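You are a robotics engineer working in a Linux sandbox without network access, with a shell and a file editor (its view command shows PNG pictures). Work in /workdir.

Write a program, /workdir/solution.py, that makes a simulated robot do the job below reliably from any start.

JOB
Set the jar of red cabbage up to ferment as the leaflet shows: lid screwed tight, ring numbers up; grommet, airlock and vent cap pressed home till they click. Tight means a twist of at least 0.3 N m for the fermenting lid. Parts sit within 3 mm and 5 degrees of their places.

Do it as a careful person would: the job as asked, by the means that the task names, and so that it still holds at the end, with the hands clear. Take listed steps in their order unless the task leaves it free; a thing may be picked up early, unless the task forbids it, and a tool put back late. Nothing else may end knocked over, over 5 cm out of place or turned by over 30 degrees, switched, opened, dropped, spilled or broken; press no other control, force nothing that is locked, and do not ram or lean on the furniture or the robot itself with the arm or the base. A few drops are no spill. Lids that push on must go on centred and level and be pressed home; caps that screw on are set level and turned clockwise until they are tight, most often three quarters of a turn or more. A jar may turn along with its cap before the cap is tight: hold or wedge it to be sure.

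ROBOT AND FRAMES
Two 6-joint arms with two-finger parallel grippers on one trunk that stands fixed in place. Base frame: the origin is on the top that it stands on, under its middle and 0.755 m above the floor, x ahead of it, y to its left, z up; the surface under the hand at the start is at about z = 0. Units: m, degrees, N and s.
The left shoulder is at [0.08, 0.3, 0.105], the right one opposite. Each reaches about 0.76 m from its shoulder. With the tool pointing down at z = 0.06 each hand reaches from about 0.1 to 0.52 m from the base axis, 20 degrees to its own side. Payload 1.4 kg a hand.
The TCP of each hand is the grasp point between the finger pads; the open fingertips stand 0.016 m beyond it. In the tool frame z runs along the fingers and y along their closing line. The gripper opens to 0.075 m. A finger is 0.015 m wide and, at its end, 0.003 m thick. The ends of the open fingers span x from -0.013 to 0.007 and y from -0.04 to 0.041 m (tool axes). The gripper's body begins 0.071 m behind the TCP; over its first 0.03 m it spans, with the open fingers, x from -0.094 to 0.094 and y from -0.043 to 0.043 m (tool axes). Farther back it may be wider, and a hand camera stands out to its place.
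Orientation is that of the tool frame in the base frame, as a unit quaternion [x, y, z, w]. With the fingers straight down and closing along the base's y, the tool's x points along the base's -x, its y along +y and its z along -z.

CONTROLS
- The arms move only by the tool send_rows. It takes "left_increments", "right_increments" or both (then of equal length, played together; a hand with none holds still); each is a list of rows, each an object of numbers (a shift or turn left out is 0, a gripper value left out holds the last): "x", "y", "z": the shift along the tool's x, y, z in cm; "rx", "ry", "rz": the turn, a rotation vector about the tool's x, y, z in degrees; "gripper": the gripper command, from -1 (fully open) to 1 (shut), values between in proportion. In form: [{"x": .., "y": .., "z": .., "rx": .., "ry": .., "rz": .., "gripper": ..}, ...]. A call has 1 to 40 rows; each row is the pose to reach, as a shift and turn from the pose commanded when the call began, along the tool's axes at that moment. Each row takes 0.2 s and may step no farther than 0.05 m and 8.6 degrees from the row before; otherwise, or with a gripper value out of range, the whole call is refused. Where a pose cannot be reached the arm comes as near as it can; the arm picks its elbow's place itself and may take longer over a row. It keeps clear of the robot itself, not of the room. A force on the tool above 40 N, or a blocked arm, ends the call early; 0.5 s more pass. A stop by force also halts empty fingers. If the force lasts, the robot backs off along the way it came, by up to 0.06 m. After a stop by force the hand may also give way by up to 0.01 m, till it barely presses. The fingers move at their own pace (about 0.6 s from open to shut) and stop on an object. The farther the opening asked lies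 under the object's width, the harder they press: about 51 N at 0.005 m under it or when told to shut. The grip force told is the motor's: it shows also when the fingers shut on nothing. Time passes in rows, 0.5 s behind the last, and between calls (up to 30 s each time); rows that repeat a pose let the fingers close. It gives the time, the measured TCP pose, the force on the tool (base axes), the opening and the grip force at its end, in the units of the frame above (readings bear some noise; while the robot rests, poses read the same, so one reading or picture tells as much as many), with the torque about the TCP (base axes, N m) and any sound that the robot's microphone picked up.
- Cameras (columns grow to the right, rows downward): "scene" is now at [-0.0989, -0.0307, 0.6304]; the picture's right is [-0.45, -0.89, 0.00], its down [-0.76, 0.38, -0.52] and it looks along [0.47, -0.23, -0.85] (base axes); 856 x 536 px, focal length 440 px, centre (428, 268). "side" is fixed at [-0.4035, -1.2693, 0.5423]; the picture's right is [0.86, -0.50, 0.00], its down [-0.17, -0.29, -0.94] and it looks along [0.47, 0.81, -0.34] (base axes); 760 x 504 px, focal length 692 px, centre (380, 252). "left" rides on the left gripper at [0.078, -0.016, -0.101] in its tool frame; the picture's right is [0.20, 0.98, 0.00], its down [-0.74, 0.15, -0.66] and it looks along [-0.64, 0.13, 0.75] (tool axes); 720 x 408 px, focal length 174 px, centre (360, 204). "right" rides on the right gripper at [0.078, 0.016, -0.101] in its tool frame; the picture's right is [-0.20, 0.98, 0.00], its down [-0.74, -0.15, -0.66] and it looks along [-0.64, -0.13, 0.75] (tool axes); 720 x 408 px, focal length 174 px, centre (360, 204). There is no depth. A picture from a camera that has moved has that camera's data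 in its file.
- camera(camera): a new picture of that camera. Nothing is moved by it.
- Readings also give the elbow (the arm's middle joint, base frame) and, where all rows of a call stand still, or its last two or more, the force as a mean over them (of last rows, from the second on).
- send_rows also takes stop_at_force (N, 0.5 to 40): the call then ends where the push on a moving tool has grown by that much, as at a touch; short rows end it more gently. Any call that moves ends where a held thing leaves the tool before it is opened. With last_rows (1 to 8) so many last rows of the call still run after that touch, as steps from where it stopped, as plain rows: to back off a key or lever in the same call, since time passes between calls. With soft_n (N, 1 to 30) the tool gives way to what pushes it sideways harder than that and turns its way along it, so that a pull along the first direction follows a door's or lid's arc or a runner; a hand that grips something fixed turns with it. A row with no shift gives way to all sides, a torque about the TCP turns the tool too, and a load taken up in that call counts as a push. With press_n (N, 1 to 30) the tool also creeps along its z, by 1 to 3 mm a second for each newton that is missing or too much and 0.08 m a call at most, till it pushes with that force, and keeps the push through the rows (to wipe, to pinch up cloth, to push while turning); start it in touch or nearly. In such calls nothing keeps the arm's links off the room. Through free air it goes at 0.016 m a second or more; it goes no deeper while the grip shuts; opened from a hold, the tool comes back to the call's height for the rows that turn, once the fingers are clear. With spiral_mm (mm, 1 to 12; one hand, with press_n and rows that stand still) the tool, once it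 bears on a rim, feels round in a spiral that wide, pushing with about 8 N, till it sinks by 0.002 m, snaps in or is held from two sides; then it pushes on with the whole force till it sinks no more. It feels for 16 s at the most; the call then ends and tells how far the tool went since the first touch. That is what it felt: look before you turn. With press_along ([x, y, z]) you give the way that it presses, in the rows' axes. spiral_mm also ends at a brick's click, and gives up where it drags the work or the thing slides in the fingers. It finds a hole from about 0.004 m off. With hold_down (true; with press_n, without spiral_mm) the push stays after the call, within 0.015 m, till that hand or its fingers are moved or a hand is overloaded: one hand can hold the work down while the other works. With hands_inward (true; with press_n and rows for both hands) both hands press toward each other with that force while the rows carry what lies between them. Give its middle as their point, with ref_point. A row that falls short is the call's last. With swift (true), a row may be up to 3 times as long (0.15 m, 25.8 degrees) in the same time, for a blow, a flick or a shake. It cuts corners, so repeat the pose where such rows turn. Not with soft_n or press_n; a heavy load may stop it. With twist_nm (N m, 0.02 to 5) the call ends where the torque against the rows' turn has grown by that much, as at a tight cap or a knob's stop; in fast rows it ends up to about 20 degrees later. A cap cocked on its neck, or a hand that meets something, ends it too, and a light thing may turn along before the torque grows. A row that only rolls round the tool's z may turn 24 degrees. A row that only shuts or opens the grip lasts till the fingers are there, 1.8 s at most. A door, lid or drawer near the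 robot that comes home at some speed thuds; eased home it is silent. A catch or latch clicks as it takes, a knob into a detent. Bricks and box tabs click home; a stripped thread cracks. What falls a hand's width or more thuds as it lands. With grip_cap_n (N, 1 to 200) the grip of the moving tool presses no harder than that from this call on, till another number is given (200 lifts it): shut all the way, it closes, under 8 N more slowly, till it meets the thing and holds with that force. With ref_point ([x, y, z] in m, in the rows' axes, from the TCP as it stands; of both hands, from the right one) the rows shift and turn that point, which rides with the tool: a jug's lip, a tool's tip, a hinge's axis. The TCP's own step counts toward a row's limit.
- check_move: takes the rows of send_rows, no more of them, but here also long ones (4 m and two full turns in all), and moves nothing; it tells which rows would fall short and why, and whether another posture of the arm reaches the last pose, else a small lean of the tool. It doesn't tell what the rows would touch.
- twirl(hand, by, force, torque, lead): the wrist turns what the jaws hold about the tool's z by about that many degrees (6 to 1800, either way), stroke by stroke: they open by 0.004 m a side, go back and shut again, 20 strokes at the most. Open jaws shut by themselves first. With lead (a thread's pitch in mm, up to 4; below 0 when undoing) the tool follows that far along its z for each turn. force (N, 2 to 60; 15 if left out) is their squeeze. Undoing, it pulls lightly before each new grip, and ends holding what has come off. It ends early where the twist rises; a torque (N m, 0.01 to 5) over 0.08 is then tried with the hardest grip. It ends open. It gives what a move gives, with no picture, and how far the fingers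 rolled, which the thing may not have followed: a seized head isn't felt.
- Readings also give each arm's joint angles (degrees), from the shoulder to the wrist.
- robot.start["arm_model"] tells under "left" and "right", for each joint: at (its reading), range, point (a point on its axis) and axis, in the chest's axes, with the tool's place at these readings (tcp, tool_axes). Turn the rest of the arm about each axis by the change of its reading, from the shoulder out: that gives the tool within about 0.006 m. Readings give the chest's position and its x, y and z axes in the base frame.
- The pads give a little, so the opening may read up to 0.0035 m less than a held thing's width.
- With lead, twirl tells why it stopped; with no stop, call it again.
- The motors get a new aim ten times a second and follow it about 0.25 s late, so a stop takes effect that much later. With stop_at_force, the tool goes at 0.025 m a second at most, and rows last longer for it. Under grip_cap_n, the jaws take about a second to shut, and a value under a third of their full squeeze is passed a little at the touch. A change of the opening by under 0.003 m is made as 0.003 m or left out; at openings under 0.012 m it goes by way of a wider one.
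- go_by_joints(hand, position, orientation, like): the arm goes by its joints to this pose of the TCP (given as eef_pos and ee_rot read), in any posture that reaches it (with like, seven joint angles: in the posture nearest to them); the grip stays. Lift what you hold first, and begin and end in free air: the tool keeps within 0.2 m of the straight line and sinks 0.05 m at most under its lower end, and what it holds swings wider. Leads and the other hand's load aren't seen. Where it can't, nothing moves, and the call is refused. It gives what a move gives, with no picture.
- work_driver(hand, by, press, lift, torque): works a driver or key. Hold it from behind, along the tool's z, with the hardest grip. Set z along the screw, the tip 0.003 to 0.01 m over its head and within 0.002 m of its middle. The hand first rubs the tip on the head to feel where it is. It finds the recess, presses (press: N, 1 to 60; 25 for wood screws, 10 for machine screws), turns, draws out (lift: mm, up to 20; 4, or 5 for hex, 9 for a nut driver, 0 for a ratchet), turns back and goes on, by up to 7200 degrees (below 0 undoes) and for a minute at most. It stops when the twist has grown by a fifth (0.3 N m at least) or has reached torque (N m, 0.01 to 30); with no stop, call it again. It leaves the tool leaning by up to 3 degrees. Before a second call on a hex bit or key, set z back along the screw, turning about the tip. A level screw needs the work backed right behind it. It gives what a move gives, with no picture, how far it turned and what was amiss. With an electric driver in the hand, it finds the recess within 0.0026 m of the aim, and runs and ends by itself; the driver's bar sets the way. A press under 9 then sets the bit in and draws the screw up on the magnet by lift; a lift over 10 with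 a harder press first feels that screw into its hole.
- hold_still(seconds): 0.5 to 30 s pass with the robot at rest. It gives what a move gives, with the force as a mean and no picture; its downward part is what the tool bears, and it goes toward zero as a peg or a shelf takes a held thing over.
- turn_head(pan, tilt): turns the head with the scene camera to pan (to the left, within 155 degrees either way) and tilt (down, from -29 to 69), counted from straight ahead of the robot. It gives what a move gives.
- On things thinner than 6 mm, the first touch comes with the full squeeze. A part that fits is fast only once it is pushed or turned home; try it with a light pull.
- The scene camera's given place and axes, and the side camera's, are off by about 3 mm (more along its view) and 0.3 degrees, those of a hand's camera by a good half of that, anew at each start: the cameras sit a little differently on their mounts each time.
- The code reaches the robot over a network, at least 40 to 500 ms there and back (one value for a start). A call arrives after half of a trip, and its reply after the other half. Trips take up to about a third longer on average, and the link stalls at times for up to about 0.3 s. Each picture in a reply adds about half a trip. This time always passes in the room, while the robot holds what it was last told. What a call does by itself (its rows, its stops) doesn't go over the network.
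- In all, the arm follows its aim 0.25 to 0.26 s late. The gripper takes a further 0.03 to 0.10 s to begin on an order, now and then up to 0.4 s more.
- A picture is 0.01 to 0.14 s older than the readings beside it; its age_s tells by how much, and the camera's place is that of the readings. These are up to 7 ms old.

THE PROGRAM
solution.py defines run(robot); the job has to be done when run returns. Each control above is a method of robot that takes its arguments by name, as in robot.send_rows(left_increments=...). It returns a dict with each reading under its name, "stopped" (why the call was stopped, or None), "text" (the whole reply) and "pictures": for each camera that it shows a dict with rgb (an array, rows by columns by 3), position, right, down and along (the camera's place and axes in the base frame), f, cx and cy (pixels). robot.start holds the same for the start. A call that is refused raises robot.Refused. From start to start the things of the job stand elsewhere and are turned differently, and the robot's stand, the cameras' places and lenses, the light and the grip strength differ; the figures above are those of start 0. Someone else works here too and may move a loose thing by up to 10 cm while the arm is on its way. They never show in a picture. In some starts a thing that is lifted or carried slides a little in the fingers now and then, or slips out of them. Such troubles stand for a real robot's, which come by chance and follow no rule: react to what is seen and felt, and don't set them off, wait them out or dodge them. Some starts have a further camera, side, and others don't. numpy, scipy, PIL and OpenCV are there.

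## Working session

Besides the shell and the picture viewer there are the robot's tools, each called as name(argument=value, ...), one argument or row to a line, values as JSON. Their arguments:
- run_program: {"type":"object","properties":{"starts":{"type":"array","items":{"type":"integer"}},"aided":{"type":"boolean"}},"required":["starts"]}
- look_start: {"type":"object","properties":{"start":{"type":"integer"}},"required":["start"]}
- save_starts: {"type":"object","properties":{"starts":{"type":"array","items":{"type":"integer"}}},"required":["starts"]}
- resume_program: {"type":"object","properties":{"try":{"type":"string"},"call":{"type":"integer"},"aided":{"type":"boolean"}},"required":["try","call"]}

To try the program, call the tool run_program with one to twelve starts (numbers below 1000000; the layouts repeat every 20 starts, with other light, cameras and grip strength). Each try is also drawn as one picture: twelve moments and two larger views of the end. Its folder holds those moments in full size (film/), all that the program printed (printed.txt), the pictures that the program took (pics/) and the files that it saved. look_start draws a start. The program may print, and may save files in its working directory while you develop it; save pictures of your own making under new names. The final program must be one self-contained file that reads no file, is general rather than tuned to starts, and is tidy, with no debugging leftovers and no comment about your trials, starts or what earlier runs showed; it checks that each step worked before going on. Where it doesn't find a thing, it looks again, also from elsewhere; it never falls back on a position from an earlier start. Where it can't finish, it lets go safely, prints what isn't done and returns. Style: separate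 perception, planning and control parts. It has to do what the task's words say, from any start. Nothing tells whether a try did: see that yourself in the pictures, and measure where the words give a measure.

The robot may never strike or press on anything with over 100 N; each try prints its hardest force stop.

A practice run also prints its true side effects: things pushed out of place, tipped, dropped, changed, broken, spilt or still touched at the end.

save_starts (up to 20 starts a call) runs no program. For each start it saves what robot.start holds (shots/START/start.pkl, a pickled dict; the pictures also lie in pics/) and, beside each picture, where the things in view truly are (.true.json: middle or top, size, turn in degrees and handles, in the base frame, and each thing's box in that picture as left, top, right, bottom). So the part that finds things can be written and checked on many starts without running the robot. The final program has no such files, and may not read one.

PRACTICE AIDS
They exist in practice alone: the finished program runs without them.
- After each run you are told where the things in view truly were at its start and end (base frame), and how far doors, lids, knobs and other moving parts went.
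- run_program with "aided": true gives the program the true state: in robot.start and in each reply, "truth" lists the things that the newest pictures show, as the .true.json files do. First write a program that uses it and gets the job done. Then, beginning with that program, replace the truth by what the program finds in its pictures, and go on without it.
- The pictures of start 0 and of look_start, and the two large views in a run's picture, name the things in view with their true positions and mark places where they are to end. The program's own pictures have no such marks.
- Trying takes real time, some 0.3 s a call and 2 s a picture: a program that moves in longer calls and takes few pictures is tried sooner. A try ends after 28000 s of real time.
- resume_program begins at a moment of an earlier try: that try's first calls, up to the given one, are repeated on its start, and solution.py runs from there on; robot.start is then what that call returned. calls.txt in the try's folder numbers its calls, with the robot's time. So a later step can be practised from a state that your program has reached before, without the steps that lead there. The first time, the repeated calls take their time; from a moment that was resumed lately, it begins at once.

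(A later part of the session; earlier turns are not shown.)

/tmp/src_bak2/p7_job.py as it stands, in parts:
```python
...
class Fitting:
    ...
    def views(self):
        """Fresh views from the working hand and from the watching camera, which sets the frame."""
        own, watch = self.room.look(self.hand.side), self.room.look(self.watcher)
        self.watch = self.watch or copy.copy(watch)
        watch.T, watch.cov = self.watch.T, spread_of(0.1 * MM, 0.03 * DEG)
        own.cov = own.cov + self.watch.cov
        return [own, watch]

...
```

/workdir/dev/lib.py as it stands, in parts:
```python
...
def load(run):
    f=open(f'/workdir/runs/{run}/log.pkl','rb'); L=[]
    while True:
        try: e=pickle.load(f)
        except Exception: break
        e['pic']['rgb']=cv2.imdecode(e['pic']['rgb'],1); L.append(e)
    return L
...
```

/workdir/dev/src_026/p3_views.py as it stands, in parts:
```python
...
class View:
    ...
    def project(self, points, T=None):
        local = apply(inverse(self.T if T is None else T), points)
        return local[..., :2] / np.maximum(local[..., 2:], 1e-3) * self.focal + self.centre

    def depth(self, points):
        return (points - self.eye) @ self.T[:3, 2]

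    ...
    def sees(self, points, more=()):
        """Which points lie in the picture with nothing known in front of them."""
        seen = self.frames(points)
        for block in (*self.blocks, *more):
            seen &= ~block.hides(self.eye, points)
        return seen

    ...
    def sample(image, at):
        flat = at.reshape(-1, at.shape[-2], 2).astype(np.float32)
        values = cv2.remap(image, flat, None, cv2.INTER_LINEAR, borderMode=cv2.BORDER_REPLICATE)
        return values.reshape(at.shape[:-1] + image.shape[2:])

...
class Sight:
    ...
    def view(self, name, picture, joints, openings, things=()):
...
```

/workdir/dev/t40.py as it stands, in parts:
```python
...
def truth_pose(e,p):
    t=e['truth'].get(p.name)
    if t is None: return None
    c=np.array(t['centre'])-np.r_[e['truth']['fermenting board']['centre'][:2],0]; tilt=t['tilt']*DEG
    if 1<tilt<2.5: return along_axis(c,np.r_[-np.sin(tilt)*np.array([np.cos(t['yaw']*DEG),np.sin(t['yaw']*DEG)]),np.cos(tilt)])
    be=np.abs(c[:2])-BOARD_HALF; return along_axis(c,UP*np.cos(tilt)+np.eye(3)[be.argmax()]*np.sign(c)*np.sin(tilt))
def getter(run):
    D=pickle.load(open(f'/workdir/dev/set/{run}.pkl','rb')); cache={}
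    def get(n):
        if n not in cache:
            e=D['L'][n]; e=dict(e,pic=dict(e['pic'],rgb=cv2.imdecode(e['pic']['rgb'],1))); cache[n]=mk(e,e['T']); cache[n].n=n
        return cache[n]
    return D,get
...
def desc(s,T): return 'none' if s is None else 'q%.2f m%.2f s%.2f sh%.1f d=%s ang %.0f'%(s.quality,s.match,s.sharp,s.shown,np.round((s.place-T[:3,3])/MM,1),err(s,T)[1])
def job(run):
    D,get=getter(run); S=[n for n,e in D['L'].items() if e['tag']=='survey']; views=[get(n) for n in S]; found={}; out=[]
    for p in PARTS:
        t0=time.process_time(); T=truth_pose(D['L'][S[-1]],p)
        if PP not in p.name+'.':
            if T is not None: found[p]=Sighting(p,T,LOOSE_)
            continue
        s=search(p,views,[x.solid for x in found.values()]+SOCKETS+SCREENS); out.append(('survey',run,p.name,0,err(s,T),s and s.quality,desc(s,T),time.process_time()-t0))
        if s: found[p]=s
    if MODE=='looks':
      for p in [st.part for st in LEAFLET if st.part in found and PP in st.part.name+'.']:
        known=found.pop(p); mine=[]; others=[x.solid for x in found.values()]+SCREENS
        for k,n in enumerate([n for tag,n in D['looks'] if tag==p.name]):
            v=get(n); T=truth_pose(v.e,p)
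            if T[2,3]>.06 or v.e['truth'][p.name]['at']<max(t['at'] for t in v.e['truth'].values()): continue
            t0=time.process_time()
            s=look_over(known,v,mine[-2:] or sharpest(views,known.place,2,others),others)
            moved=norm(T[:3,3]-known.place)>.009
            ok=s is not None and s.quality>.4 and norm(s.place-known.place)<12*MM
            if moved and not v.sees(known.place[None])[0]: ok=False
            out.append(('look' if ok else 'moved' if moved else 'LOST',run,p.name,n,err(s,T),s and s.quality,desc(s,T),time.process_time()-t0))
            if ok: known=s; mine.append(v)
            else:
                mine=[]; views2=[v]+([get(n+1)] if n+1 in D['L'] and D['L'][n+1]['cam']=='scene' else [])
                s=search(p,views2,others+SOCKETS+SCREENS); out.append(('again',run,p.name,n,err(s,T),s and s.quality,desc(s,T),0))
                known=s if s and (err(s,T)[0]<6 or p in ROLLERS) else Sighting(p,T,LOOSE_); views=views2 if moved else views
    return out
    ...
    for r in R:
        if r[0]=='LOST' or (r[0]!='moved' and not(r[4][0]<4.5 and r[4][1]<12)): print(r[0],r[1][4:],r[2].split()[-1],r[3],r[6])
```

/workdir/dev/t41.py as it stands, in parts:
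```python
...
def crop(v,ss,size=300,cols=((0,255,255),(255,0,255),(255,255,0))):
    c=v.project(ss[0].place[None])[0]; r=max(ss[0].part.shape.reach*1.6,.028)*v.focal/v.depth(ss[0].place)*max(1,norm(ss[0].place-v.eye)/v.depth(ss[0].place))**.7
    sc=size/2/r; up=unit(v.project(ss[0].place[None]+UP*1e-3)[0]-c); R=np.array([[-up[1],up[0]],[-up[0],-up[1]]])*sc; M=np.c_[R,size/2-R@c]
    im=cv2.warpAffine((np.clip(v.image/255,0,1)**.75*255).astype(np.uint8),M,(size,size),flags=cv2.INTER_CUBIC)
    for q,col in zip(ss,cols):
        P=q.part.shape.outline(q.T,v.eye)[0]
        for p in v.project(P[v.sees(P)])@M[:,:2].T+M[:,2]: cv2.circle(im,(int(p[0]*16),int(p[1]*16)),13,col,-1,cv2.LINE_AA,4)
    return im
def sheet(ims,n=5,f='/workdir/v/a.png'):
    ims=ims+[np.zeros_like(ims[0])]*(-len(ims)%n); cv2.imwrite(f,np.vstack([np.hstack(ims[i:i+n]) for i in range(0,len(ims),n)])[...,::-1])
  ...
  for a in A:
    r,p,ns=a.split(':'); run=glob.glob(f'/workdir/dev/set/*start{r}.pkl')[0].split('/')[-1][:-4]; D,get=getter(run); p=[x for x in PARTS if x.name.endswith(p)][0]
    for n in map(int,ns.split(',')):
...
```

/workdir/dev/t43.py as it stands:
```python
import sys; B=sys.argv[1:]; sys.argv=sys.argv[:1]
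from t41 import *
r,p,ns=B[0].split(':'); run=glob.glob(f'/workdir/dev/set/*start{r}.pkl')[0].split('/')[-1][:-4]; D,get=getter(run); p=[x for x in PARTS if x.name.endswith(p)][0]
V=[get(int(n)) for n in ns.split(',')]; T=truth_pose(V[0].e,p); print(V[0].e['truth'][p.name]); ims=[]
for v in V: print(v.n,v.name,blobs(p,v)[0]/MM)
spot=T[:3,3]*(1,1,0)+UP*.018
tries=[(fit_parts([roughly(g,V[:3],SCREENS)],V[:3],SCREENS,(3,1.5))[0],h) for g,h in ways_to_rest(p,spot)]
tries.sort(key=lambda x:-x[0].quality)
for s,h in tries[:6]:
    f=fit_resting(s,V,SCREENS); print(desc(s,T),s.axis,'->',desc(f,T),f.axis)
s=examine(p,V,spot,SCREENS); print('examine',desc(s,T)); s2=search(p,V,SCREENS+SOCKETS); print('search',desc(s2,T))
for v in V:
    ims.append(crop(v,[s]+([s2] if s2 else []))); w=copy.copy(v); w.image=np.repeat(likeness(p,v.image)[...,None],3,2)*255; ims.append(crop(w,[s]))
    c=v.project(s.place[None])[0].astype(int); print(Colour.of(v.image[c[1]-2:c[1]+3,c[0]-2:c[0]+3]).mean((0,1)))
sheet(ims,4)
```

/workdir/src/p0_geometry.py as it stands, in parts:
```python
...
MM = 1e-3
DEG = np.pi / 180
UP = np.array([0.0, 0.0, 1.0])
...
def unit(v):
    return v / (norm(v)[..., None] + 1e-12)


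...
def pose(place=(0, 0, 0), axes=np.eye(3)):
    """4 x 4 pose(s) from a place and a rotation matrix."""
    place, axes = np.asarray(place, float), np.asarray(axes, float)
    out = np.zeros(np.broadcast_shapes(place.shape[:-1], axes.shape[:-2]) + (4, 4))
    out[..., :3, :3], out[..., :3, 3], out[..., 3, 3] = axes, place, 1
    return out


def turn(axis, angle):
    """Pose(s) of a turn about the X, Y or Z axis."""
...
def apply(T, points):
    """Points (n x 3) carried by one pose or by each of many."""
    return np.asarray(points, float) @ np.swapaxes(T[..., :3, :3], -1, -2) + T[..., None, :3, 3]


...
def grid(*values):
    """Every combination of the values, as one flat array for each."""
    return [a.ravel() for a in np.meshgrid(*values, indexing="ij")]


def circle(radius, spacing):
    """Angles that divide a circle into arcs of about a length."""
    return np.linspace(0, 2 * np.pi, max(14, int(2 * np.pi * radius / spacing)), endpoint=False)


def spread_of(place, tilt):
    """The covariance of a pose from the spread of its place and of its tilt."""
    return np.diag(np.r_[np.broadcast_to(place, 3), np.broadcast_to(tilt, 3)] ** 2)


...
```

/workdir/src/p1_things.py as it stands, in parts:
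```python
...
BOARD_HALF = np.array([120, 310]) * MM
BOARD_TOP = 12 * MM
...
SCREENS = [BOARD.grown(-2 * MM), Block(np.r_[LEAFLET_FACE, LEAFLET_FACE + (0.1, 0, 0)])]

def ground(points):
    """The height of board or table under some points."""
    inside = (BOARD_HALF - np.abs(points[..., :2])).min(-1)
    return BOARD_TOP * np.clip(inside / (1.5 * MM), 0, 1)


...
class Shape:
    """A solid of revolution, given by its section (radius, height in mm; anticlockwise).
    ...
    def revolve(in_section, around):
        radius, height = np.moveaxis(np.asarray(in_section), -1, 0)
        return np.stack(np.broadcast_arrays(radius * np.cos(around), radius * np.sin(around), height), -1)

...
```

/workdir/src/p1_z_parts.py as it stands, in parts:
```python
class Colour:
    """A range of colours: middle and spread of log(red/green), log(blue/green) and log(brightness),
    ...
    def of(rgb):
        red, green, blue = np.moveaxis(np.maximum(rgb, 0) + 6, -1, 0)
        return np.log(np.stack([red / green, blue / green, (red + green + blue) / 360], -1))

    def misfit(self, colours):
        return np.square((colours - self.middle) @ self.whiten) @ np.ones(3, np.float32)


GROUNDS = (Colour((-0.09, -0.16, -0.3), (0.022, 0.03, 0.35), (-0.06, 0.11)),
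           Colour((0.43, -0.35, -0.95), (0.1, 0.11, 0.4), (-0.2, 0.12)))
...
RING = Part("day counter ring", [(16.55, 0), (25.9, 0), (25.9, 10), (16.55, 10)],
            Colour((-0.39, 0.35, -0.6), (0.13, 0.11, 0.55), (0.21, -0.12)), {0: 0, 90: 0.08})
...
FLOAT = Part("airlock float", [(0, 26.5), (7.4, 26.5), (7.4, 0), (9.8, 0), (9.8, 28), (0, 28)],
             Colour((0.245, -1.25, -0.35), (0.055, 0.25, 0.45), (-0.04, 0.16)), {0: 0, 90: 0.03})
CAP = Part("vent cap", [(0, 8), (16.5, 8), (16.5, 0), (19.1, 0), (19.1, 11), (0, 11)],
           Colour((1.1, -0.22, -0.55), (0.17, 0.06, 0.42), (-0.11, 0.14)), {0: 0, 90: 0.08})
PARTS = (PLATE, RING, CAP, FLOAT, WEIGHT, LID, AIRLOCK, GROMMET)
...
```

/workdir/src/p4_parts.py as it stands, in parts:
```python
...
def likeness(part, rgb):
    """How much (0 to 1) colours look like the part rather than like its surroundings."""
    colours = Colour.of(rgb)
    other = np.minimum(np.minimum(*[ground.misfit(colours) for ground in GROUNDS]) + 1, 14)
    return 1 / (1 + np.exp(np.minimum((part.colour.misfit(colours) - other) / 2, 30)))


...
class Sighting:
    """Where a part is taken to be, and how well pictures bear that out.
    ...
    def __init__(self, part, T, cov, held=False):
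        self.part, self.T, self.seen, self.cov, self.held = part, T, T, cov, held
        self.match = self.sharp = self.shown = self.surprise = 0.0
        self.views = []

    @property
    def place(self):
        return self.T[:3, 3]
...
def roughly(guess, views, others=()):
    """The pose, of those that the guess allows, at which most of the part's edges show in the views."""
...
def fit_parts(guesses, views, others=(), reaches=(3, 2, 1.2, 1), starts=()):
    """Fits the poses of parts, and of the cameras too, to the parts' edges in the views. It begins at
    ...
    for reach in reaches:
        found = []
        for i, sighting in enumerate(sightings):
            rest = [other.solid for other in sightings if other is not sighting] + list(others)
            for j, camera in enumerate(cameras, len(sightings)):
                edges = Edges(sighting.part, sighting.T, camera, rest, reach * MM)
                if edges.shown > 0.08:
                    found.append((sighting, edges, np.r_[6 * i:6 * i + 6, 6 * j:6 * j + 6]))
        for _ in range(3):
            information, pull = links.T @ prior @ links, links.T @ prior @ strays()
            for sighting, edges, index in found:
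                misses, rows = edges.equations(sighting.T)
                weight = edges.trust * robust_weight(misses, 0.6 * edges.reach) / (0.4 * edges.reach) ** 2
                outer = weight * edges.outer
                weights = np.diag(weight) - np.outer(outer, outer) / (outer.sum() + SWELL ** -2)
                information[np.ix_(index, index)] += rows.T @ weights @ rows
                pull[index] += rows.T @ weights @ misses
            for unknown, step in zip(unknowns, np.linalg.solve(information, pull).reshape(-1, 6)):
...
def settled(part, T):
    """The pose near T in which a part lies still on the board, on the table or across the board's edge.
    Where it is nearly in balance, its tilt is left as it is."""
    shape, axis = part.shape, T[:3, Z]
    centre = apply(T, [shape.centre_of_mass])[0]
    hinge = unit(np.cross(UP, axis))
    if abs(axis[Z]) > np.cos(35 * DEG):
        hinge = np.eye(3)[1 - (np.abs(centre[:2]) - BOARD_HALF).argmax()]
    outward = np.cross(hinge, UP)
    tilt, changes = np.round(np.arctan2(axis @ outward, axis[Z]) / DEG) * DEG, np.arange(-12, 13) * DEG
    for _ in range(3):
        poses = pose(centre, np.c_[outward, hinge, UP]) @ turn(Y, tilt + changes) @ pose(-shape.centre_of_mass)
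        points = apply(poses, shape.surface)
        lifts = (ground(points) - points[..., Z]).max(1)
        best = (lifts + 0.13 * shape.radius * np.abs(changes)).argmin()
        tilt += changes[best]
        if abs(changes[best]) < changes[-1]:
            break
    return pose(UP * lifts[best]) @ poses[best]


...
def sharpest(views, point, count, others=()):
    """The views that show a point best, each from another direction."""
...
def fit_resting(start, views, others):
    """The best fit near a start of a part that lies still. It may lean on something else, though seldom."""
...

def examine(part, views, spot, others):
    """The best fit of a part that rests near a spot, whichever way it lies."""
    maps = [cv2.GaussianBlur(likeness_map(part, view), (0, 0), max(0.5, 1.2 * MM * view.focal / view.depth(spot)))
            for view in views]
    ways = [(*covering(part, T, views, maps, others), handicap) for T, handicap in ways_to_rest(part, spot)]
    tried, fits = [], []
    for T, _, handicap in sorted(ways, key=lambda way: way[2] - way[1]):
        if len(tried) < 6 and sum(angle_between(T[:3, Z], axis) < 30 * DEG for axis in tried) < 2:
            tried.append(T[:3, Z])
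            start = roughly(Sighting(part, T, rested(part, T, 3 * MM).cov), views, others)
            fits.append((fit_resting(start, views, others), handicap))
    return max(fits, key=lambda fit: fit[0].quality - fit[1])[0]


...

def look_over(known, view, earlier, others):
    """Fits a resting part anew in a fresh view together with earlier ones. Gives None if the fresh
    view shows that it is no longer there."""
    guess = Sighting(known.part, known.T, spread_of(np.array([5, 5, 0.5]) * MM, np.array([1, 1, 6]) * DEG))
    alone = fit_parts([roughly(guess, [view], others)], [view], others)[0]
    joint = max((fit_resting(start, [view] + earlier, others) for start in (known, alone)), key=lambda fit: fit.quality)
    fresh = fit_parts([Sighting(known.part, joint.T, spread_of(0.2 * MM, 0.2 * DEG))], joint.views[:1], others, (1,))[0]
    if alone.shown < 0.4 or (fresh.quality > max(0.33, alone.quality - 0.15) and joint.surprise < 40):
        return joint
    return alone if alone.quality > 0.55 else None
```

```bash
cd /workdir && export OMP_NUM_THREADS=1 OPENBLAS_NUM_THREADS=1; cat > dev/t44.py <<'E'
import sys; B=sys.argv[1:]; sys.argv=sys.argv[:1]
from t41 import *
ims=[]
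for a in B:
  r,p,ns=a.split(':'); run=glob.glob(f'/workdir/dev/set/*start{r}.pkl')[0].split('/')[-1][:-4]; D,get=getter(run); p=[x for x in PARTS if x.name.endswith(p)][0]
  for n in ns.split(','):
    v=get(int(n)); T=truth_pose(v.e,p); s=fit_parts([Sighting(p,T,spread_of(1*MM,1*DEG))],[v],SCREENS)[0]; print(r,n,desc(s,T))
    ims.append(crop(v,[s],200)); w=copy.copy(v); w.image=np.repeat(likeness(p,v.image)[...,None],3,2)*255; ims.append(crop(w,[s],200))
    for P in (T[:3,3]+UP*p.shape.height/2, T[:3,3]+unit((v.eye-T[:3,3])*(1,1,0))*p.shape.radius):
        c=v.project(P[None])[0].astype(int); x=v.image[c[1]-1:c[1]+2,c[0]-2:c[0]+3]; print('   ',x.mean((0,1)),Colour.of(x).mean((0,1)),p.colour.misfit(Colour.of(x)).mean(),[g.misfit(Colour.of(x)).mean() for g in GROUNDS])
sheet(ims,6)
E
python3 dev/t44.py 67:cap:151,152 70:cap:139,163 63:cap:123 45:float:0,5,10 51:float:0,5,10
```

```text
67 151 q0.39 m0.32 s0.44 sh1.0 d=[-0.5  0.  -1.1] ang 1
    [93.988 46.005 35.434] [ 0.654 -0.228 -0.621] 7.3263984 [np.float32(1089.2522), np.float32(9.739825)]
    [65.777 20.721 15.459] [ 0.991 -0.221 -1.101] 4.801648 [np.float32(2215.4963), np.float32(30.395876)]
67 152 q0.27 m0.07 s0.41 sh1.0 d=[-0.5 -0.  -0.6] ang 3
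    [82.227 49.148 39.303] [ 0.47  -0.197 -0.647] 14.707134 [np.float32(603.62756), np.float32(2.7976263)]
    [57.177 17.232 12.182] [ 1.001 -0.248 -1.237] 6.1716228 [np.float32(2227.2837), np.float32(28.91974)]
70 139 q0.40 m0.28 s0.49 sh1.0 d=[ 0.5  0.3 -0.8] ang 1
    [96.9   42.656 40.422] [ 0.749 -0.047 -0.598] 13.459406 [np.float32(1420.2078), np.float32(21.660437)]
    [47.323 14.906  9.763] [ 0.939 -0.282 -1.389] 8.451839 [np.float32(1935.8766), np.float32(20.685675)]
70 163 q0.37 m0.18 s0.49 sh1.0 d=[ 0.8  0.3 -0.5] ang 0
    [74.828 38.482 34.893] [ 0.598 -0.085 -0.774] 17.758867 [np.float32(921.09863), np.float32(9.407923)]
    [43.149 12.748  8.277] [ 0.964 -0.274 -1.478] 8.955904 [np.float32(2016.1808), np.float32(22.053614)]
63 123 q0.63 m0.43 s0.76 sh1.0 d=[ 0.6  0.3 -1.1] ang 1
    [104.288  48.974  38.76 ] [ 0.697 -0.206 -0.539] 5.7753744 [np.float32(1233.9515), np.float32(14.026166)]
    [89.399 30.082 24.905] [ 0.973 -0.155 -0.797] 4.162498 [np.float32(2213.4868), np.float32(35.759037)]
45 0 q0.90 m0.91 s0.93 sh0.9 d=[-0.1 -0.  -0.1] ang 0
    [161.368 121.955  29.779] [ 0.269 -1.291 -0.084] 1.3399808 [np.float32(1795.5494), np.float32(97.005486)]
    [56.016 40.697  5.625] [ 0.288 -1.424 -1.102] 3.9047263 [np.float32(1799.168), np.float32(97.611305)]
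45 5 q0.88 m0.85 s0.90 sh1.0 d=[ 0.   0.  -0.3] ang 1
    [221.503 177.023  44.342] [ 0.218 -1.301  0.247] 2.3581383 [np.float32(1861.727), np.float32(109.27218)]
    [64.648 47.029  7.812] [ 0.287 -1.347 -0.965] 2.0988915 [np.float32(1619.8805), np.float32(84.29782)]
45 10 q0.77 m0.65 s0.91 sh0.9 d=[-0.4  0.2 -0.2] ang 2
    [224.982 177.414  42.849] [ 0.231 -1.323  0.252] 2.2979825 [np.float32(1926.5496), np.float32(112.47609)]
    [101.87   77.86   10.255] [ 0.252 -1.643 -0.551] 2.3738787 [np.float32(2579.2964), np.float32(150.95494)]
51 0 q0.00 m0.00 s0.00 sh0.0 d=[0. 0. 0.] ang 0
    [194.8   189.786 177.963] [ 0.025 -0.063  0.476] 32.711582 [np.float32(59.336758), np.float32(15.2854595)]
    [168.551 162.332 148.787] [ 0.037 -0.085  0.321] 31.049416 [np.float32(58.831787), np.float32(13.127331)]
51 5 q0.00 m0.00 s0.00 sh0.0 d=[0. 0. 0.] ang 0
    [nan nan nan] [nan nan nan] nan [np.float32(nan), np.float32(nan)]
    [nan nan nan] [nan nan nan] nan [np.float32(nan), np.float32(nan)]
51 10 q0.00 m0.00 s0.00 sh0.0 d=[0. 0. 0.] ang 0
    [12.721 12.313  8.859] [ 0.023 -0.209 -1.948] 67.40103 [np.float32(51.305447), np.float32(49.424236)]
    [26.964 25.044 19.17 ] [ 0.064 -0.21  -1.4  ] 46.36436 [np.float32(40.613846), np.float32(25.69376)]/workdir/dev/t44.py:10: RuntimeWarning: Mean of empty slice.
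  c=v.project(P[None])[0].astype(int); x=v.image[c[1]-1:c[1]+2,c[0]-2:c[0]+3]; print('   ',x.mean((0,1)),Colour.of(x).mean((0,1)),p.colour.misfit(Colour.of(x)).mean(),[g.misfit(Colour.of(x)).mean() for g in GROUNDS])
numpy/_core/_methods.py:136: RuntimeWarning: invalid value encountered in divide
  ret = um.true_divide(
numpy/_core/_methods.py:144: RuntimeWarning: invalid value encountered in divide
  ret = ret.dtype.type(ret / rcount)
```

View /workdir/v/a.png

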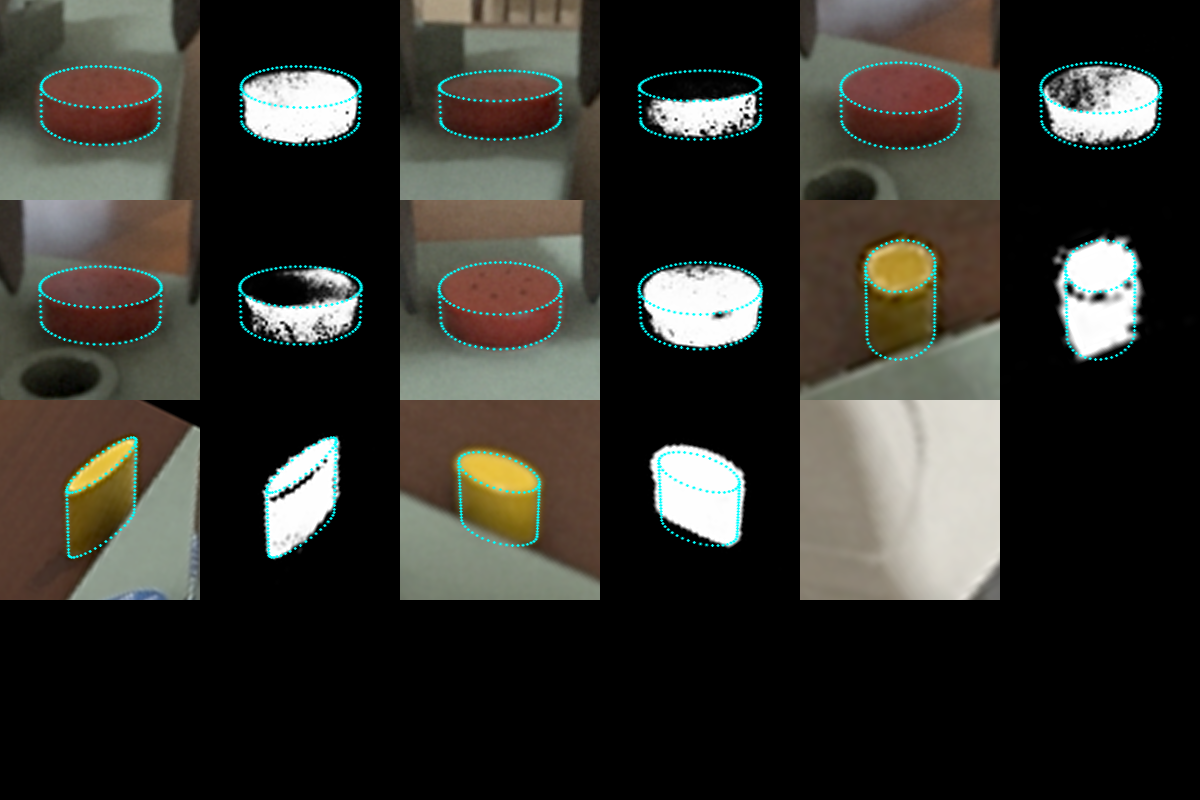

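```bash
cd /workdir && export OMP_NUM_THREADS=1 OPENBLAS_NUM_THREADS=1; python3 - <<'E'
s=open('src/p1_things.py').read()
s=s.replace('''def ground(points):
    """The height of board or table under some points."""
    inside = (BOARD_HALF - np.abs(points[..., :2])).min(-1)
''','''def ground(points, inset=0.0):
    """The height of board or table under some points."""
    inside = (BOARD_HALF - np.abs(points[..., :2])).min(-1) - inset
''')
open('src/p1_things.py','w').write(s)
s=open('src/p4_parts.py').read()
s=s.replace('''    for _ in range(3):
        poses = pose(centre''','''    inset = 3 * MM if apply(T, shape.corners)[:, Z].min() < BOARD_TOP / 2 else 0
    for _ in range(3):
        poses = pose(centre''').replace("lifts = (ground(points) - points","lifts = (ground(points, inset) - points")
s=s.replace('''    if alone.shown < 0.4 or (fresh.quality > max(0.33,''','''    known.debug = "fresh %.2f alone %.2f sh %.1f surprise %.0f" % (fresh.quality, alone.quality, alone.shown, joint.surprise)  # DEV
    if alone.shown < 0.4 or (fresh.quality > max(0.28,''')
open('src/p4_parts.py','w').write(s)
s=open('src/p1_z_parts.py').read()
s=s.replace("Colour((1.1, -0.22, -0.55), (0.17, 0.06, 0.42), (-0.11, 0.14))","Colour((1.0, -0.2, -0.65), (0.22, 0.07, 0.5), (-0.11, 0.14))")
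open('src/p1_z_parts.py','w').write(s)
s=open('dev/t40.py').read()
s=s.replace("s and s.quality,desc(s,T),time.process_time()-t0))\n            if ok","s and s.quality,desc(s,T)+' '+known.debug,time.process_time()-t0))\n            if ok")
s=s.replace("if r[0]=='LOST' or","if r[0] in('LOST','moved') or")
open('dev/t40.py','w').write(s)
E
time python3 dev/t40.py looks "" cap 2>&1 | grep -v Warn;  python3 dev/t40.py survey 45 float;  python3 dev/t41.py 52:float:78,108,110 76:float:106,118,130,142 > /dev/null; python3 - <<'E'
import pickle
for r in('025_start52','026_start76'):
    D=pickle.load(open(f'/workdir/dev/set/{r}.pkl','rb')); print([(n,e['cam'][0]) for n,e in D['L'].items() if e['tag']=='airlock float'],D['looks'][-8:])
E
```

```text
survey cap      n 18 pos med 0.8 p90 1.9 max 4.8 | ang med 1.1 p90 2.7 max 19 | q med 0.89 min 0.59 | 1.48s
look   cap      n 70 pos med 1.1 p90 2.5 max 6.4 | ang med 1.0 p90 2.0 max 18 | q med 0.81 min 0.50 | 0.23s
survey start51 cap 0 q0.59 m0.62 s0.58 sh3.3 d=[ 0.1 -0.5 -4.8] ang 19
look start51 cap 161 q0.53 m0.57 s0.51 sh2.5 d=[-0.4 -0.4 -5.3] ang 17 fresh 0.50 alone 0.50 sh 0.8 surprise 3
look start51 cap 162 q0.55 m0.53 s0.56 sh1.6 d=[-0.7 -0.6 -5.4] ang 17 fresh 0.49 alone 0.52 sh 0.8 surprise 2
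look start51 cap 163 q0.50 m0.56 s0.46 sh2.3 d=[ 0.2 -0.6 -6.3] ang 18 fresh 0.51 alone 0.54 sh 0.7 surprise 1
look start70 cap 163 q0.79 m0.64 s0.89 sh1.0 d=[ 2.7 -3.8 -2.2] ang 0 fresh 0.50 alone 0.79 sh 1.0 surprise 4
survey float    n  1 pos med 0.8 p90 0.8 max 0.8 | ang med 3.3 p90 3.3 max 3 | q med 0.57 min 0.57 | 2.06s
[(108, 'l'), (109, 'l'), (110, 'l')] [('airlock', 94), ('airlock', 95), ('airlock float', 108), ('airlock float', 109), ('airlock float', 110), ('vent cap', 131), ('vent cap', 132), ('vent cap', 133)]
[(106, 'l'), (107, 'r'), (108, 's'), (109, 'l'), (110, 'l'), (111, 'l'), (112, 'l'), (113, 'r'), (114, 'r'), (115, 'r'), (116, 'r'), (117, 's'), (118, 'l'), (119, 'r'), (120, 's'), (121, 'l'), (122, 'l'), (123, 'l'), (124, 'l'), (125, 'r'), (126, 'r'), (127, 'r'), (128, 'r'), (129, 's'), (130, 'l'), (131, 'r'), (132, 's'), (133, 'l'), (134, 'l'), (135, 'l'), (136, 'l'), (137, 'r'), (138, 'r'), (139, 'r'), (140, 'r'), (141, 's'), (142, 'l'), (143, 'r'), (144, 's'), (145, 'l'), (146, 'l'), (147, 'l'), (148, 'l'), (149, 'r'), (150, 'r'), (151, 'r'), (152, 'r'), (153, 's'), (154, 'l'), (155, 'r'), (156, 's'), (157, 'l'), (158, 'l'), (159, 'l'), (160, 'l'), (161, 'r'), (162, 'r'), (163, 'r'), (164, 'r'), (165, 's'), (166, 'l'), (167, 'r'), (168, 's'), (169, 'l'), (170, 'l'), (171, 'l'), (172, 'l'), (173, 'r'), (174, 'r'), (175, 'r'), (176, 'r'), (177, 's'), (178, 'l'), (179, 'r'), (180, 's')] [('day counter ring', 66), ('day counter ring', 67), ('grommet', 78), ('grommet', 79), ('grommet', 80), ('airlock', 93), ('airlock', 94), ('airlock', 95)]
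real	0m26.160s
user	0m46.502s
sys	0m0.857s
```

```bash
cd /workdir && export OMP_NUM_THREADS=1 OPENBLAS_NUM_THREADS=1; python3 dev/t43.py 51:cap:161,5,10,0;  python3 dev/t44.py 51:cap:161,163 70:cap:163 76:float:106,107,118,119,142 52:float:78,108,110 | grep -v "^  "
```

```text
{'name': 'vent cap', 'centre': [0.388, -0.324, 0.012], 'size': [0.04, 0.04, 0.011], 'yaw': -19.0, 'tilt': 19, 'foot_top_z': [-0.002, 0.025], 'at': 486}
161 right [[ 131.98  -252.436   18.   ]]
5 left []
10 right [[ 132.054 -252.966   18.   ]]
0 scene [[ 134.297 -251.687   18.   ]]
51 161 q0.82 m0.69 s0.90 sh1.0 d=[-0.8  0.4  0.2] ang 2
51 163 q0.88 m0.86 s0.89 sh1.0 d=[-0.4 -0.  -0.7] ang 1
70 163 q0.59 m0.48 s0.66 sh1.0 d=[ 0.5 -0.4 -0.7] ang 1
76 106 q0.09 m0.00 s0.16 sh1.0 d=[ 0.2 -0.8  0.7] ang 0
76 107 q0.22 m0.09 s0.31 sh1.0 d=[-0.8 -0.5  0. ] ang 0
76 118 q0.24 m0.17 s0.29 sh1.0 d=[ 0.2 -0.1  0.2] ang 1
76 119 q0.17 m0.10 s0.23 sh1.0 d=[ 0.3  0.  -0.1] ang 0
76 142 q0.23 m0.09 s0.33 sh1.0 d=[-0.1 -0.5  0.3] ang 0
52 78 q0.32 m0.13 s0.44 sh1.0 d=[ 0.6  0.7 -0.2] ang 1
52 108 q0.42 m0.33 s0.48 sh1.0 d=[ 1.5 -1.3 -0.5] ang 1
52 110 q0.07 m0.02 s0.10 sh1.0 d=[ 0.1 -0.2  0. ] ang 0Traceback (most recent call last):
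  File "/workdir/dev/t43.py", line 7, in <module>
    tries=[(fit_parts([roughly(g,V[:3],SCREENS)],V[:3],SCREENS,(3,1.5))[0],h) for g,h in ways_to_rest(p,spot)]
                       ~~~~~~~^^^^^^^^^^^^^^^^^
  File "<string>", line 1049, in roughly
AttributeError: 'numpy.ndarray' object has no attribute 'part'
```

View /workdir/v/a.png

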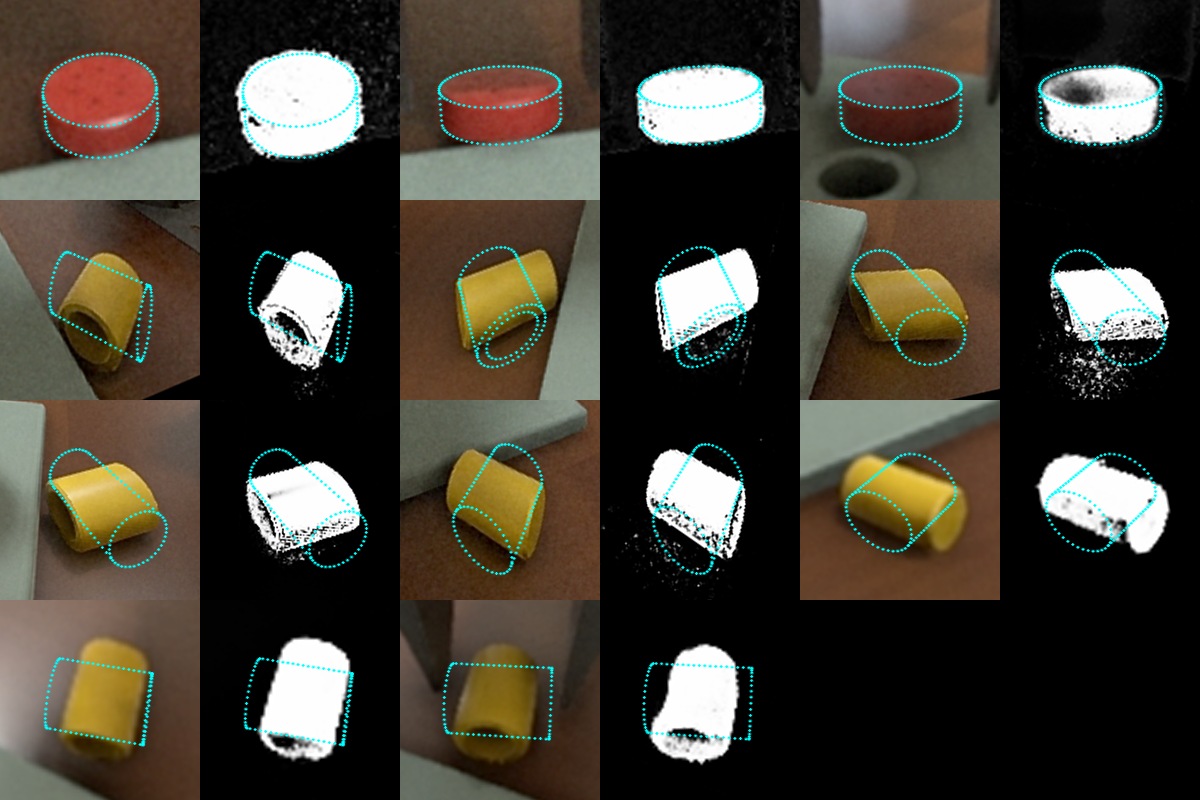

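```bash
cd /workdir && export OMP_NUM_THREADS=1 OPENBLAS_NUM_THREADS=1; sed -i 's/if len(tried) < 6 and sum(angle_between(T\[:3, Z\], axis) < 30 \* DEG for axis in tried) < 2:/if len(tried) < 7 and sum(angle_between(T[:3, Z], axis) < 30 * DEG for axis in tried) < 3:/' src/p4_parts.py; cat > dev/t45.py <<'E'
import sys; B=sys.argv[1:]; sys.argv=sys.argv[:1]
from t41 import *
def face(part,T,view,radii):
    sign=np.sign(T[:3,2]@(view.eye-T[:3,3])); r,a=grid(np.array(radii)*MM,np.arange(48)*np.pi/24)
    P=apply(T,Shape.revolve(np.c_[r,0*r+sign*part.shape.height/2],a)); c=P.mean(0)
    px=abs(unit(view.eye-c)@T[:3,2])*view.focal/view.depth(c)*MM
    return sign,px,view.sees(P).mean(),view.sample(view.image,view.project(P)).reshape(len(radii),-1,3)
def job(run):
    D,get=getter(run); out=[]
    S=[n for n,e in D['L'].items() if e['tag']=='survey']
    for p in(FLOAT,RING):
        N=[n for n,e in D['L'].items() if (e['tag']in('survey',p.name))][:40]; V=[get(n) for n in N]
        ref=None
        for v in V:
            T=truth_pose(v.e,p)
            if T is None or T[2,3]>.04: continue
            if abs(T[2,2])<.5:
                if ref is None:
                    ref=examine(p,sharpest([w for w in V if w.tag!='survey'] if 0 else V[12:],T[:3,3],4),T[:3,3],SCREENS); print(run,'lying',ref.axis,ref.quality)
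                T=pose(T[:3,3],ref.T[:3,:3])
            s=fit_parts([Sighting(p,T,spread_of(1*MM,1*DEG))],[v],SCREENS)[0]
            if s.quality<.45 or s.shown<.9: continue
            if p is FLOAT:
                sign,px,sh,x=face(p,s.T,s.views[0],[2,3.5,5,6,8.5]); l=x[...,:2].mean(-1); val=1-np.percentile(l[:4],15)/np.median(l[4])
            else:
                sign,px,sh,x=face(p,s.T,s.views[0],[19.5,20.5,21.5,22.5,23]); l=np.log((x[...,0]+6)/(x[...,2]+6)); val=np.percentile(l,95)-np.percentile(l,30)
            out.append((p.name,run,v.n,abs(T[2,2])<.5,sign,px,val))
    return out
runs=[f.split('/')[-1][:-4] for f in sorted(glob.glob(f'/workdir/dev/set/*.pkl'))]
R=[r for o in Pool(2).map(job,runs,1) for r in o]
for p in(FLOAT,RING):
  for lo,hi in((0,.2),(.2,.3),(.3,.45),(.45,.6),(.6,.8),(.8,3)):
    x=[r[6] for r in R if r[0]==p.name and not r[3] and lo<r[5]<hi]
    if x: print(p.name,lo,hi,len(x),np.percentile(x,[0,5,50,95,100]))
for r in R:
    if r[3]: print(r[1],r[2],r[4],'px %.2f val %.2f'%r[5:])
E
python3 dev/t45.py
```

```text
025_start52 lying [ 0.972  0.233 -0.017] 0.8219623699317818
026_start76 lying [ 0.82   0.573 -0.005] 0.7853909705092514
airlock float 0 0.2 6 [-0.168 -0.165 -0.146 -0.059 -0.052]
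airlock float 0.2 0.3 6 [-0.13  -0.12  -0.088 -0.028 -0.013]
airlock float 0.3 0.45 40 [-0.153 -0.113 -0.029  0.067  0.172]
airlock float 0.45 0.6 17 [-0.075 -0.059 -0.021  0.082  0.093]
airlock float 0.6 0.8 28 [-0.091 -0.081 -0.033  0.116  0.239]
airlock float 0.8 3 15 [-0.055 -0.052 -0.01   0.089  0.114]
day counter ring 0 0.2 15 [0.107 0.13  0.205 0.346 0.35 ]
day counter ring 0.2 0.3 5 [0.134 0.152 0.249 0.278 0.285]
day counter ring 0.3 0.45 26 [0.172 0.191 0.344 0.488 0.494]
day counter ring 0.45 0.6 17 [0.207 0.302 0.499 0.593 0.679]
day counter ring 0.6 0.8 60 [0.324 0.351 0.564 0.708 0.765]
day counter ring 0.8 3 18 [0.446 0.504 0.725 0.891 0.948]
025_start52 0 -1.0 px 0.23 val 0.03
025_start52 4 1.0 px 0.03 val 0.14
025_start52 11 -1.0 px 0.23 val 0.05
025_start52 108 1.0 px 0.35 val 0.48
025_start52 109 1.0 px 0.54 val 0.61
025_start52 110 1.0 px 0.81 val 0.48
026_start76 0 -1.0 px 0.03 val 0.07
026_start76 11 -1.0 px 0.04 val 0.08
026_start76 106 1.0 px 1.18 val 0.46
026_start76 107 -1.0 px 0.13 val 0.04
026_start76 108 -1.0 px 0.04 val -0.04
026_start76 110 1.0 px 0.16 val 0.72
026_start76 117 -1.0 px 0.04 val 0.07
026_start76 118 1.0 px 0.53 val 0.57
026_start76 119 1.0 px 0.69 val 0.55
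026_start76 120 -1.0 px 0.04 val 0.02
026_start76 122 1.0 px 0.16 val 0.82
026_start76 129 -1.0 px 0.04 val 0.08
026_start76 130 1.0 px 0.74 val 0.59
026_start76 131 1.0 px 0.61 val 0.61
026_start76 132 -1.0 px 0.04 val 0.01
```

```bash
cd /workdir && export OMP_NUM_THREADS=1 OPENBLAS_NUM_THREADS=1; python3 - <<'E'
s=open('src/p4_parts.py').read()
a=s.index('def examine(')
s=s[:a]+'''def right_way_round(part, T, view):
    """How strongly a view bears out (above zero) or belies which end of the float or ring is its top.
    The float's underside has a dark bore, and the ring's top has white numbers."""
    facing = unit(view.eye - T[:3, 3]) @ T[:3, Z]
    detail = abs(facing) * MM * view.focal / view.depth(T[:3, 3])
    radii, around = grid(np.array((2, 3.5, 5, 6, 8.5) if part is FLOAT else (19.5, 20.5, 21.5, 22.5, 23)) * MM, circle(1, 0.13))
    points = apply(T, Shape.revolve(np.c_[radii, np.full(len(radii), np.sign(facing) * part.shape.height / 2)], around))
    if detail < (0.3 if part is FLOAT else 0.6) or view.sees(points).mean() < 0.9:
        return 0.0
    red, green, blue = view.sample(view.image, view.project(points)).T + 1
    if part is FLOAT:
        bore = radii < 7 * MM
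        top = np.percentile((red + green)[bore], 15) / np.median((red + green)[~bore]) - 0.67
    else:
        top = np.ptp(np.percentile(np.log((red + 5) / (blue + 5)), (30, 95))) - 0.22
    return np.sign(facing) * detail * np.clip(top, -0.2, 0.2)


def righted(sighting):
    """The sighting, turned end over end if its views call for that."""
    if sighting.part in (FLOAT, RING):
        vote = sum(right_way_round(sighting.part, sighting.T, view) for view in sighting.views)
        if vote < -0.02:
            sighting.T, sighting.seen = sighting.T @ turn(X, np.pi), sighting.seen @ turn(X, np.pi)
        sighting.ends_told = abs(vote) > 0.02
    return sighting


'''+s[a:]
s=s.replace("    return max(fits, key=lambda fit: fit[0].quality - fit[1])[0]","    return righted(max(fits, key=lambda fit: fit[0].quality - fit[1])[0])")
s=s.replace("        self.views = []\n\n    @property\n    def place","        self.views, self.ends_told = [], False\n\n    @property\n    def place")
a=s.index('def look_over(')
s=s[:a]+'''def look_over(known, view, earlier, others):
    """Fits a resting part anew in a fresh view together with earlier ones. Gives None if the fresh
    view shows that it is no longer there."""
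    part, views = known.part, [view] + earlier
    guess = Sighting(part, known.T, spread_of(np.array([5, 5, 0.5]) * MM, np.array([1, 1, 6]) * DEG))
    alone = fit_parts([roughly(guess, [view], others)], [view], others)[0]
    joint = max((fit_resting(start, views, others) for start in (known, alone)), key=lambda fit: fit.quality)
    if joint.quality < 0.7:
        afresh = examine(part, views, known.place, others)
        joint = afresh if afresh.quality > joint.quality + 0.06 else joint
    fresh = fit_parts([Sighting(part, joint.T, spread_of(0.2 * MM, 0.2 * DEG))], joint.views[:1], others, (1,))[0]
    known.debug = "fresh %.2f alone %.2f sh %.1f surprise %.0f" % (fresh.quality, alone.quality, alone.shown, joint.surprise)  # DEV
    if alone.shown < 0.4 or (fresh.quality > max(0.28, alone.quality - 0.2) and joint.surprise < 40):
        return righted(joint)
    return righted(alone) if alone.quality > 0.55 else None
'''
open('src/p4_parts.py','w').write(s)
E
(python3 dev/t40.py looks > /tmp/t40.txt 2>&1 &) ; grep -h "^grasp" runs/02[56]_*/log.txt | awk '{print $2,$NF}' | sort -k1,1 -k2,2n | awk '{a[$1]=a[$1]" "$2} END{for(k in a)print k,a[k]}'; sleep 240; cat /tmp/t40.txt
```

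```text
plan_transfer  1.2 1.2 1.2 1.3 1.3 1.3 1.3 1.3 1.3 1.4 1.4 1.4 1.5 1.5 1.6 1.7 1.8 2.0 2.0 2.2 2.3 2.4 2.4 2.4 2.4 2.4 2.5 2.5 2.5 2.5 2.5 2.5 2.5 2.6 2.6 2.6 2.6 2.6 2.6 2.6 2.6 2.6 2.6 2.7 2.7 2.7 2.7 2.7 2.8 2.8 2.8 2.8 2.8 2.8 2.8 2.9 2.9 2.9 2.9 2.9 2.9 2.9 2.9 2.9 2.9 2.9 2.9 2.9 2.9 2.9 3.0 3.0 3.0 3.0 3.0 3.0 3.1 3.1 3.1 3.1 3.1 3.1 3.2 3.2 3.2 3.3 3.3 3.3 3.3 3.3 3.3 3.4 3.4 3.4 3.4 3.4 3.4 3.5 3.6 3.6 3.6 3.6 3.6 3.6 3.7 3.7 3.8 3.8 3.8 3.8 3.8 3.8 3.8 3.8 3.9 3.9 3.9 3.9 3.9 3.9 4.0 4.0 4.0 4.0 4.0 4.0 4.1 4.1 4.1 4.1 4.1 4.2 4.2 4.2 4.3 4.4 4.5 4.8 4.8 4.9 5.0 5.3 5.6 5.7 5.7 5.7 5.8 5.9 6.0 6.1 6.2 6.2 6.2 6.5 6.5 6.8 7.1 7.3 8.0 9.5 9.5 9.8
plan_shifting  2.8 3.7 4.2 4.3 4.5 5.0 9.1
```

```bash
cd /workdir && sleep 30; cat /tmp/t40.txt | grep -v Warn
```

```text
survey plate    n 18 pos med 0.6 p90 1.5 max 4.3 | ang med 0.8 p90 1.3 max 1 | q med 0.94 min 0.80 | 1.49s
survey ring     n 18 pos med 0.8 p90 1.8 max 3.1 | ang med 0.5 p90 1.1 max 1 | q med 0.85 min 0.73 | 1.99s
survey cap      n 18 pos med 0.8 p90 1.9 max 4.8 | ang med 1.1 p90 2.7 max 19 | q med 0.89 min 0.59 | 1.63s
survey float    n 18 pos med 0.8 p90 1.2 max 1.5 | ang med 0.9 p90 2.7 max 5 | q med 0.87 min 0.00 | 1.46s
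survey weight   n 18 pos med 0.9 p90 1.8 max 3.1 | ang med 1.3 p90 1.5 max 2 | q med 0.77 min 0.49 | 4.16s
survey lid      n 18 pos med 1.0 p90 1.4 max 1.6 | ang med 0.5 p90 0.9 max 1 | q med 0.90 min 0.83 | 2.34s
survey airlock  n 18 pos med 1.5 p90 2.3 max 3.0 | ang med 0.3 p90 2.2 max 5 | q med 0.77 min 0.46 | 2.83s
survey grommet  n 18 pos med 0.8 p90 1.2 max 3.8 | ang med 0.4 p90 0.7 max 1 | q med 0.79 min 0.63 | 2.68s
look   plate    n 54 pos med 1.3 p90 3.6 max 5.4 | ang med 0.3 p90 0.7 max 2 | q med 0.86 min 0.72 | 0.23s
look   ring     n 59 pos med 1.1 p90 2.1 max 2.9 | ang med 0.6 p90 1.2 max 2 | q med 0.80 min 0.66 | 0.25s
look   cap      n 69 pos med 1.2 p90 2.2 max 5.5 | ang med 1.1 p90 1.8 max 2 | q med 0.82 min 0.55 | 0.40s
look   float    n 43 pos med 1.3 p90 2.1 max 4.1 | ang med 0.8 p90 1.3 max 2 | q med 0.82 min 0.66 | 0.23s
look   weight   n 56 pos med 1.0 p90 1.9 max 3.1 | ang med 0.7 p90 1.2 max 2 | q med 0.79 min 0.58 | 0.39s
look   lid      n 54 pos med 1.1 p90 2.0 max 3.0 | ang med 0.4 p90 0.6 max 1 | q med 0.81 min 0.61 | 0.39s
look   airlock  n 49 pos med 1.5 p90 3.2 max 7.2 | ang med 0.4 p90 1.4 max 4 | q med 0.73 min 0.53 | 0.55s
look   grommet  n 54 pos med 1.1 p90 1.7 max 2.5 | ang med 0.5 p90 1.1 max 2 | q med 0.77 min 0.57 | 0.61s
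again  plate    n  1 pos med 0.9 p90 0.9 max 0.9 | ang med 0.2 p90 0.2 max 0 | q med 0.84 min 0.84 | 0.00s
again  ring     n  3 pos med 0.4 p90 0.6 max 0.7 | ang med 0.5 p90 0.5 max 1 | q med 0.83 min 0.81 | 0.00s
again  cap      n  1 pos med 10.6 p90 10.6 max 10.6 | ang med 71.0 p90 71.0 max 71 | q med 0.82 min 0.82 | 0.00s
again  weight   n  1 pos med 1.0 p90 1.0 max 1.0 | ang med 1.1 p90 1.1 max 1 | q med 0.83 min 0.83 | 0.00s
again  lid      n  1 pos med 0.9 p90 0.9 max 0.9 | ang med 0.3 p90 0.3 max 0 | q med 0.63 min 0.63 | 0.00s
again  airlock  n  3 pos med 1.9 p90 2.3 max 2.3 | ang med 0.4 p90 0.9 max 1 | q med 0.62 min 0.61 | 0.00s
moved start45 ring 84 q0.68 m0.66 s0.70 sh1.9 d=[ 131.5 -218.2   -0.9] ang 1 fresh 0.00 alone 0.00 sh 0.0 surprise 1
moved start46 ring 68 none fresh 0.11 alone 0.14 sh 1.0 surprise 1
survey start51 cap 0 q0.59 m0.62 s0.58 sh3.3 d=[ 0.1 -0.5 -4.8] ang 19
survey start51 float 0 none
moved start51 weight 43 none fresh 0.09 alone 0.18 sh 1.0 surprise 2
LOST start51 cap 161 q0.82 m0.90 s0.77 sh1.0 d=[-7.6  1.8  7.1] ang 71 fresh 0.82 alone 0.50 sh 0.8 surprise 0
again start51 cap 161 q0.82 m0.90 s0.77 sh1.0 d=[-7.7  1.8  7.1] ang 71
look start52 plate 13 q0.80 m0.80 s0.80 sh2.0 d=[ 0.9  5.3 -0.1] ang 0 fresh 0.80 alone 0.79 sh 1.0 surprise 1
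moved start60 airlock 89 none fresh 0.01 alone 0.07 sh 1.0 surprise 1
look start60 airlock 92 q0.76 m0.64 s0.84 sh2.0 d=[ 1.9  6.4 -0.6] ang 0 fresh 0.73 alone 0.75 sh 1.0 surprise 5
look start60 airlock 93 q0.73 m0.60 s0.82 sh3.0 d=[ 2.   6.9 -0.5] ang 0 fresh 0.65 alone 0.69 sh 1.0 surprise 9
moved start62 plate 12 none fresh 0.04 alone 0.04 sh 1.0 surprise 3
moved start64 airlock 97 none fresh 0.11 alone 0.10 sh 1.0 surprise 3
moved start67 lid 50 none fresh 0.02 alone 0.09 sh 1.0 surprise 2
moved start70 airlock 100 q0.62 m0.60 s0.63 sh2.4 d=[ -45.1 -146.8   -0.1] ang 3 fresh 0.00 alone 0.01 sh 0.3 surprise 2
look start70 cap 163 q0.79 m0.66 s0.88 sh1.0 d=[ 2.8 -4.1 -2.3] ang 0 fresh 0.54 alone 0.79 sh 1.0 surprise 4
moved start75 ring 69 q0.73 m0.72 s0.73 sh2.0 d=[ 143.9 -248.1   -0.2] ang 0 fresh 0.00 alone 0.00 sh 0.0 surprise 1
```

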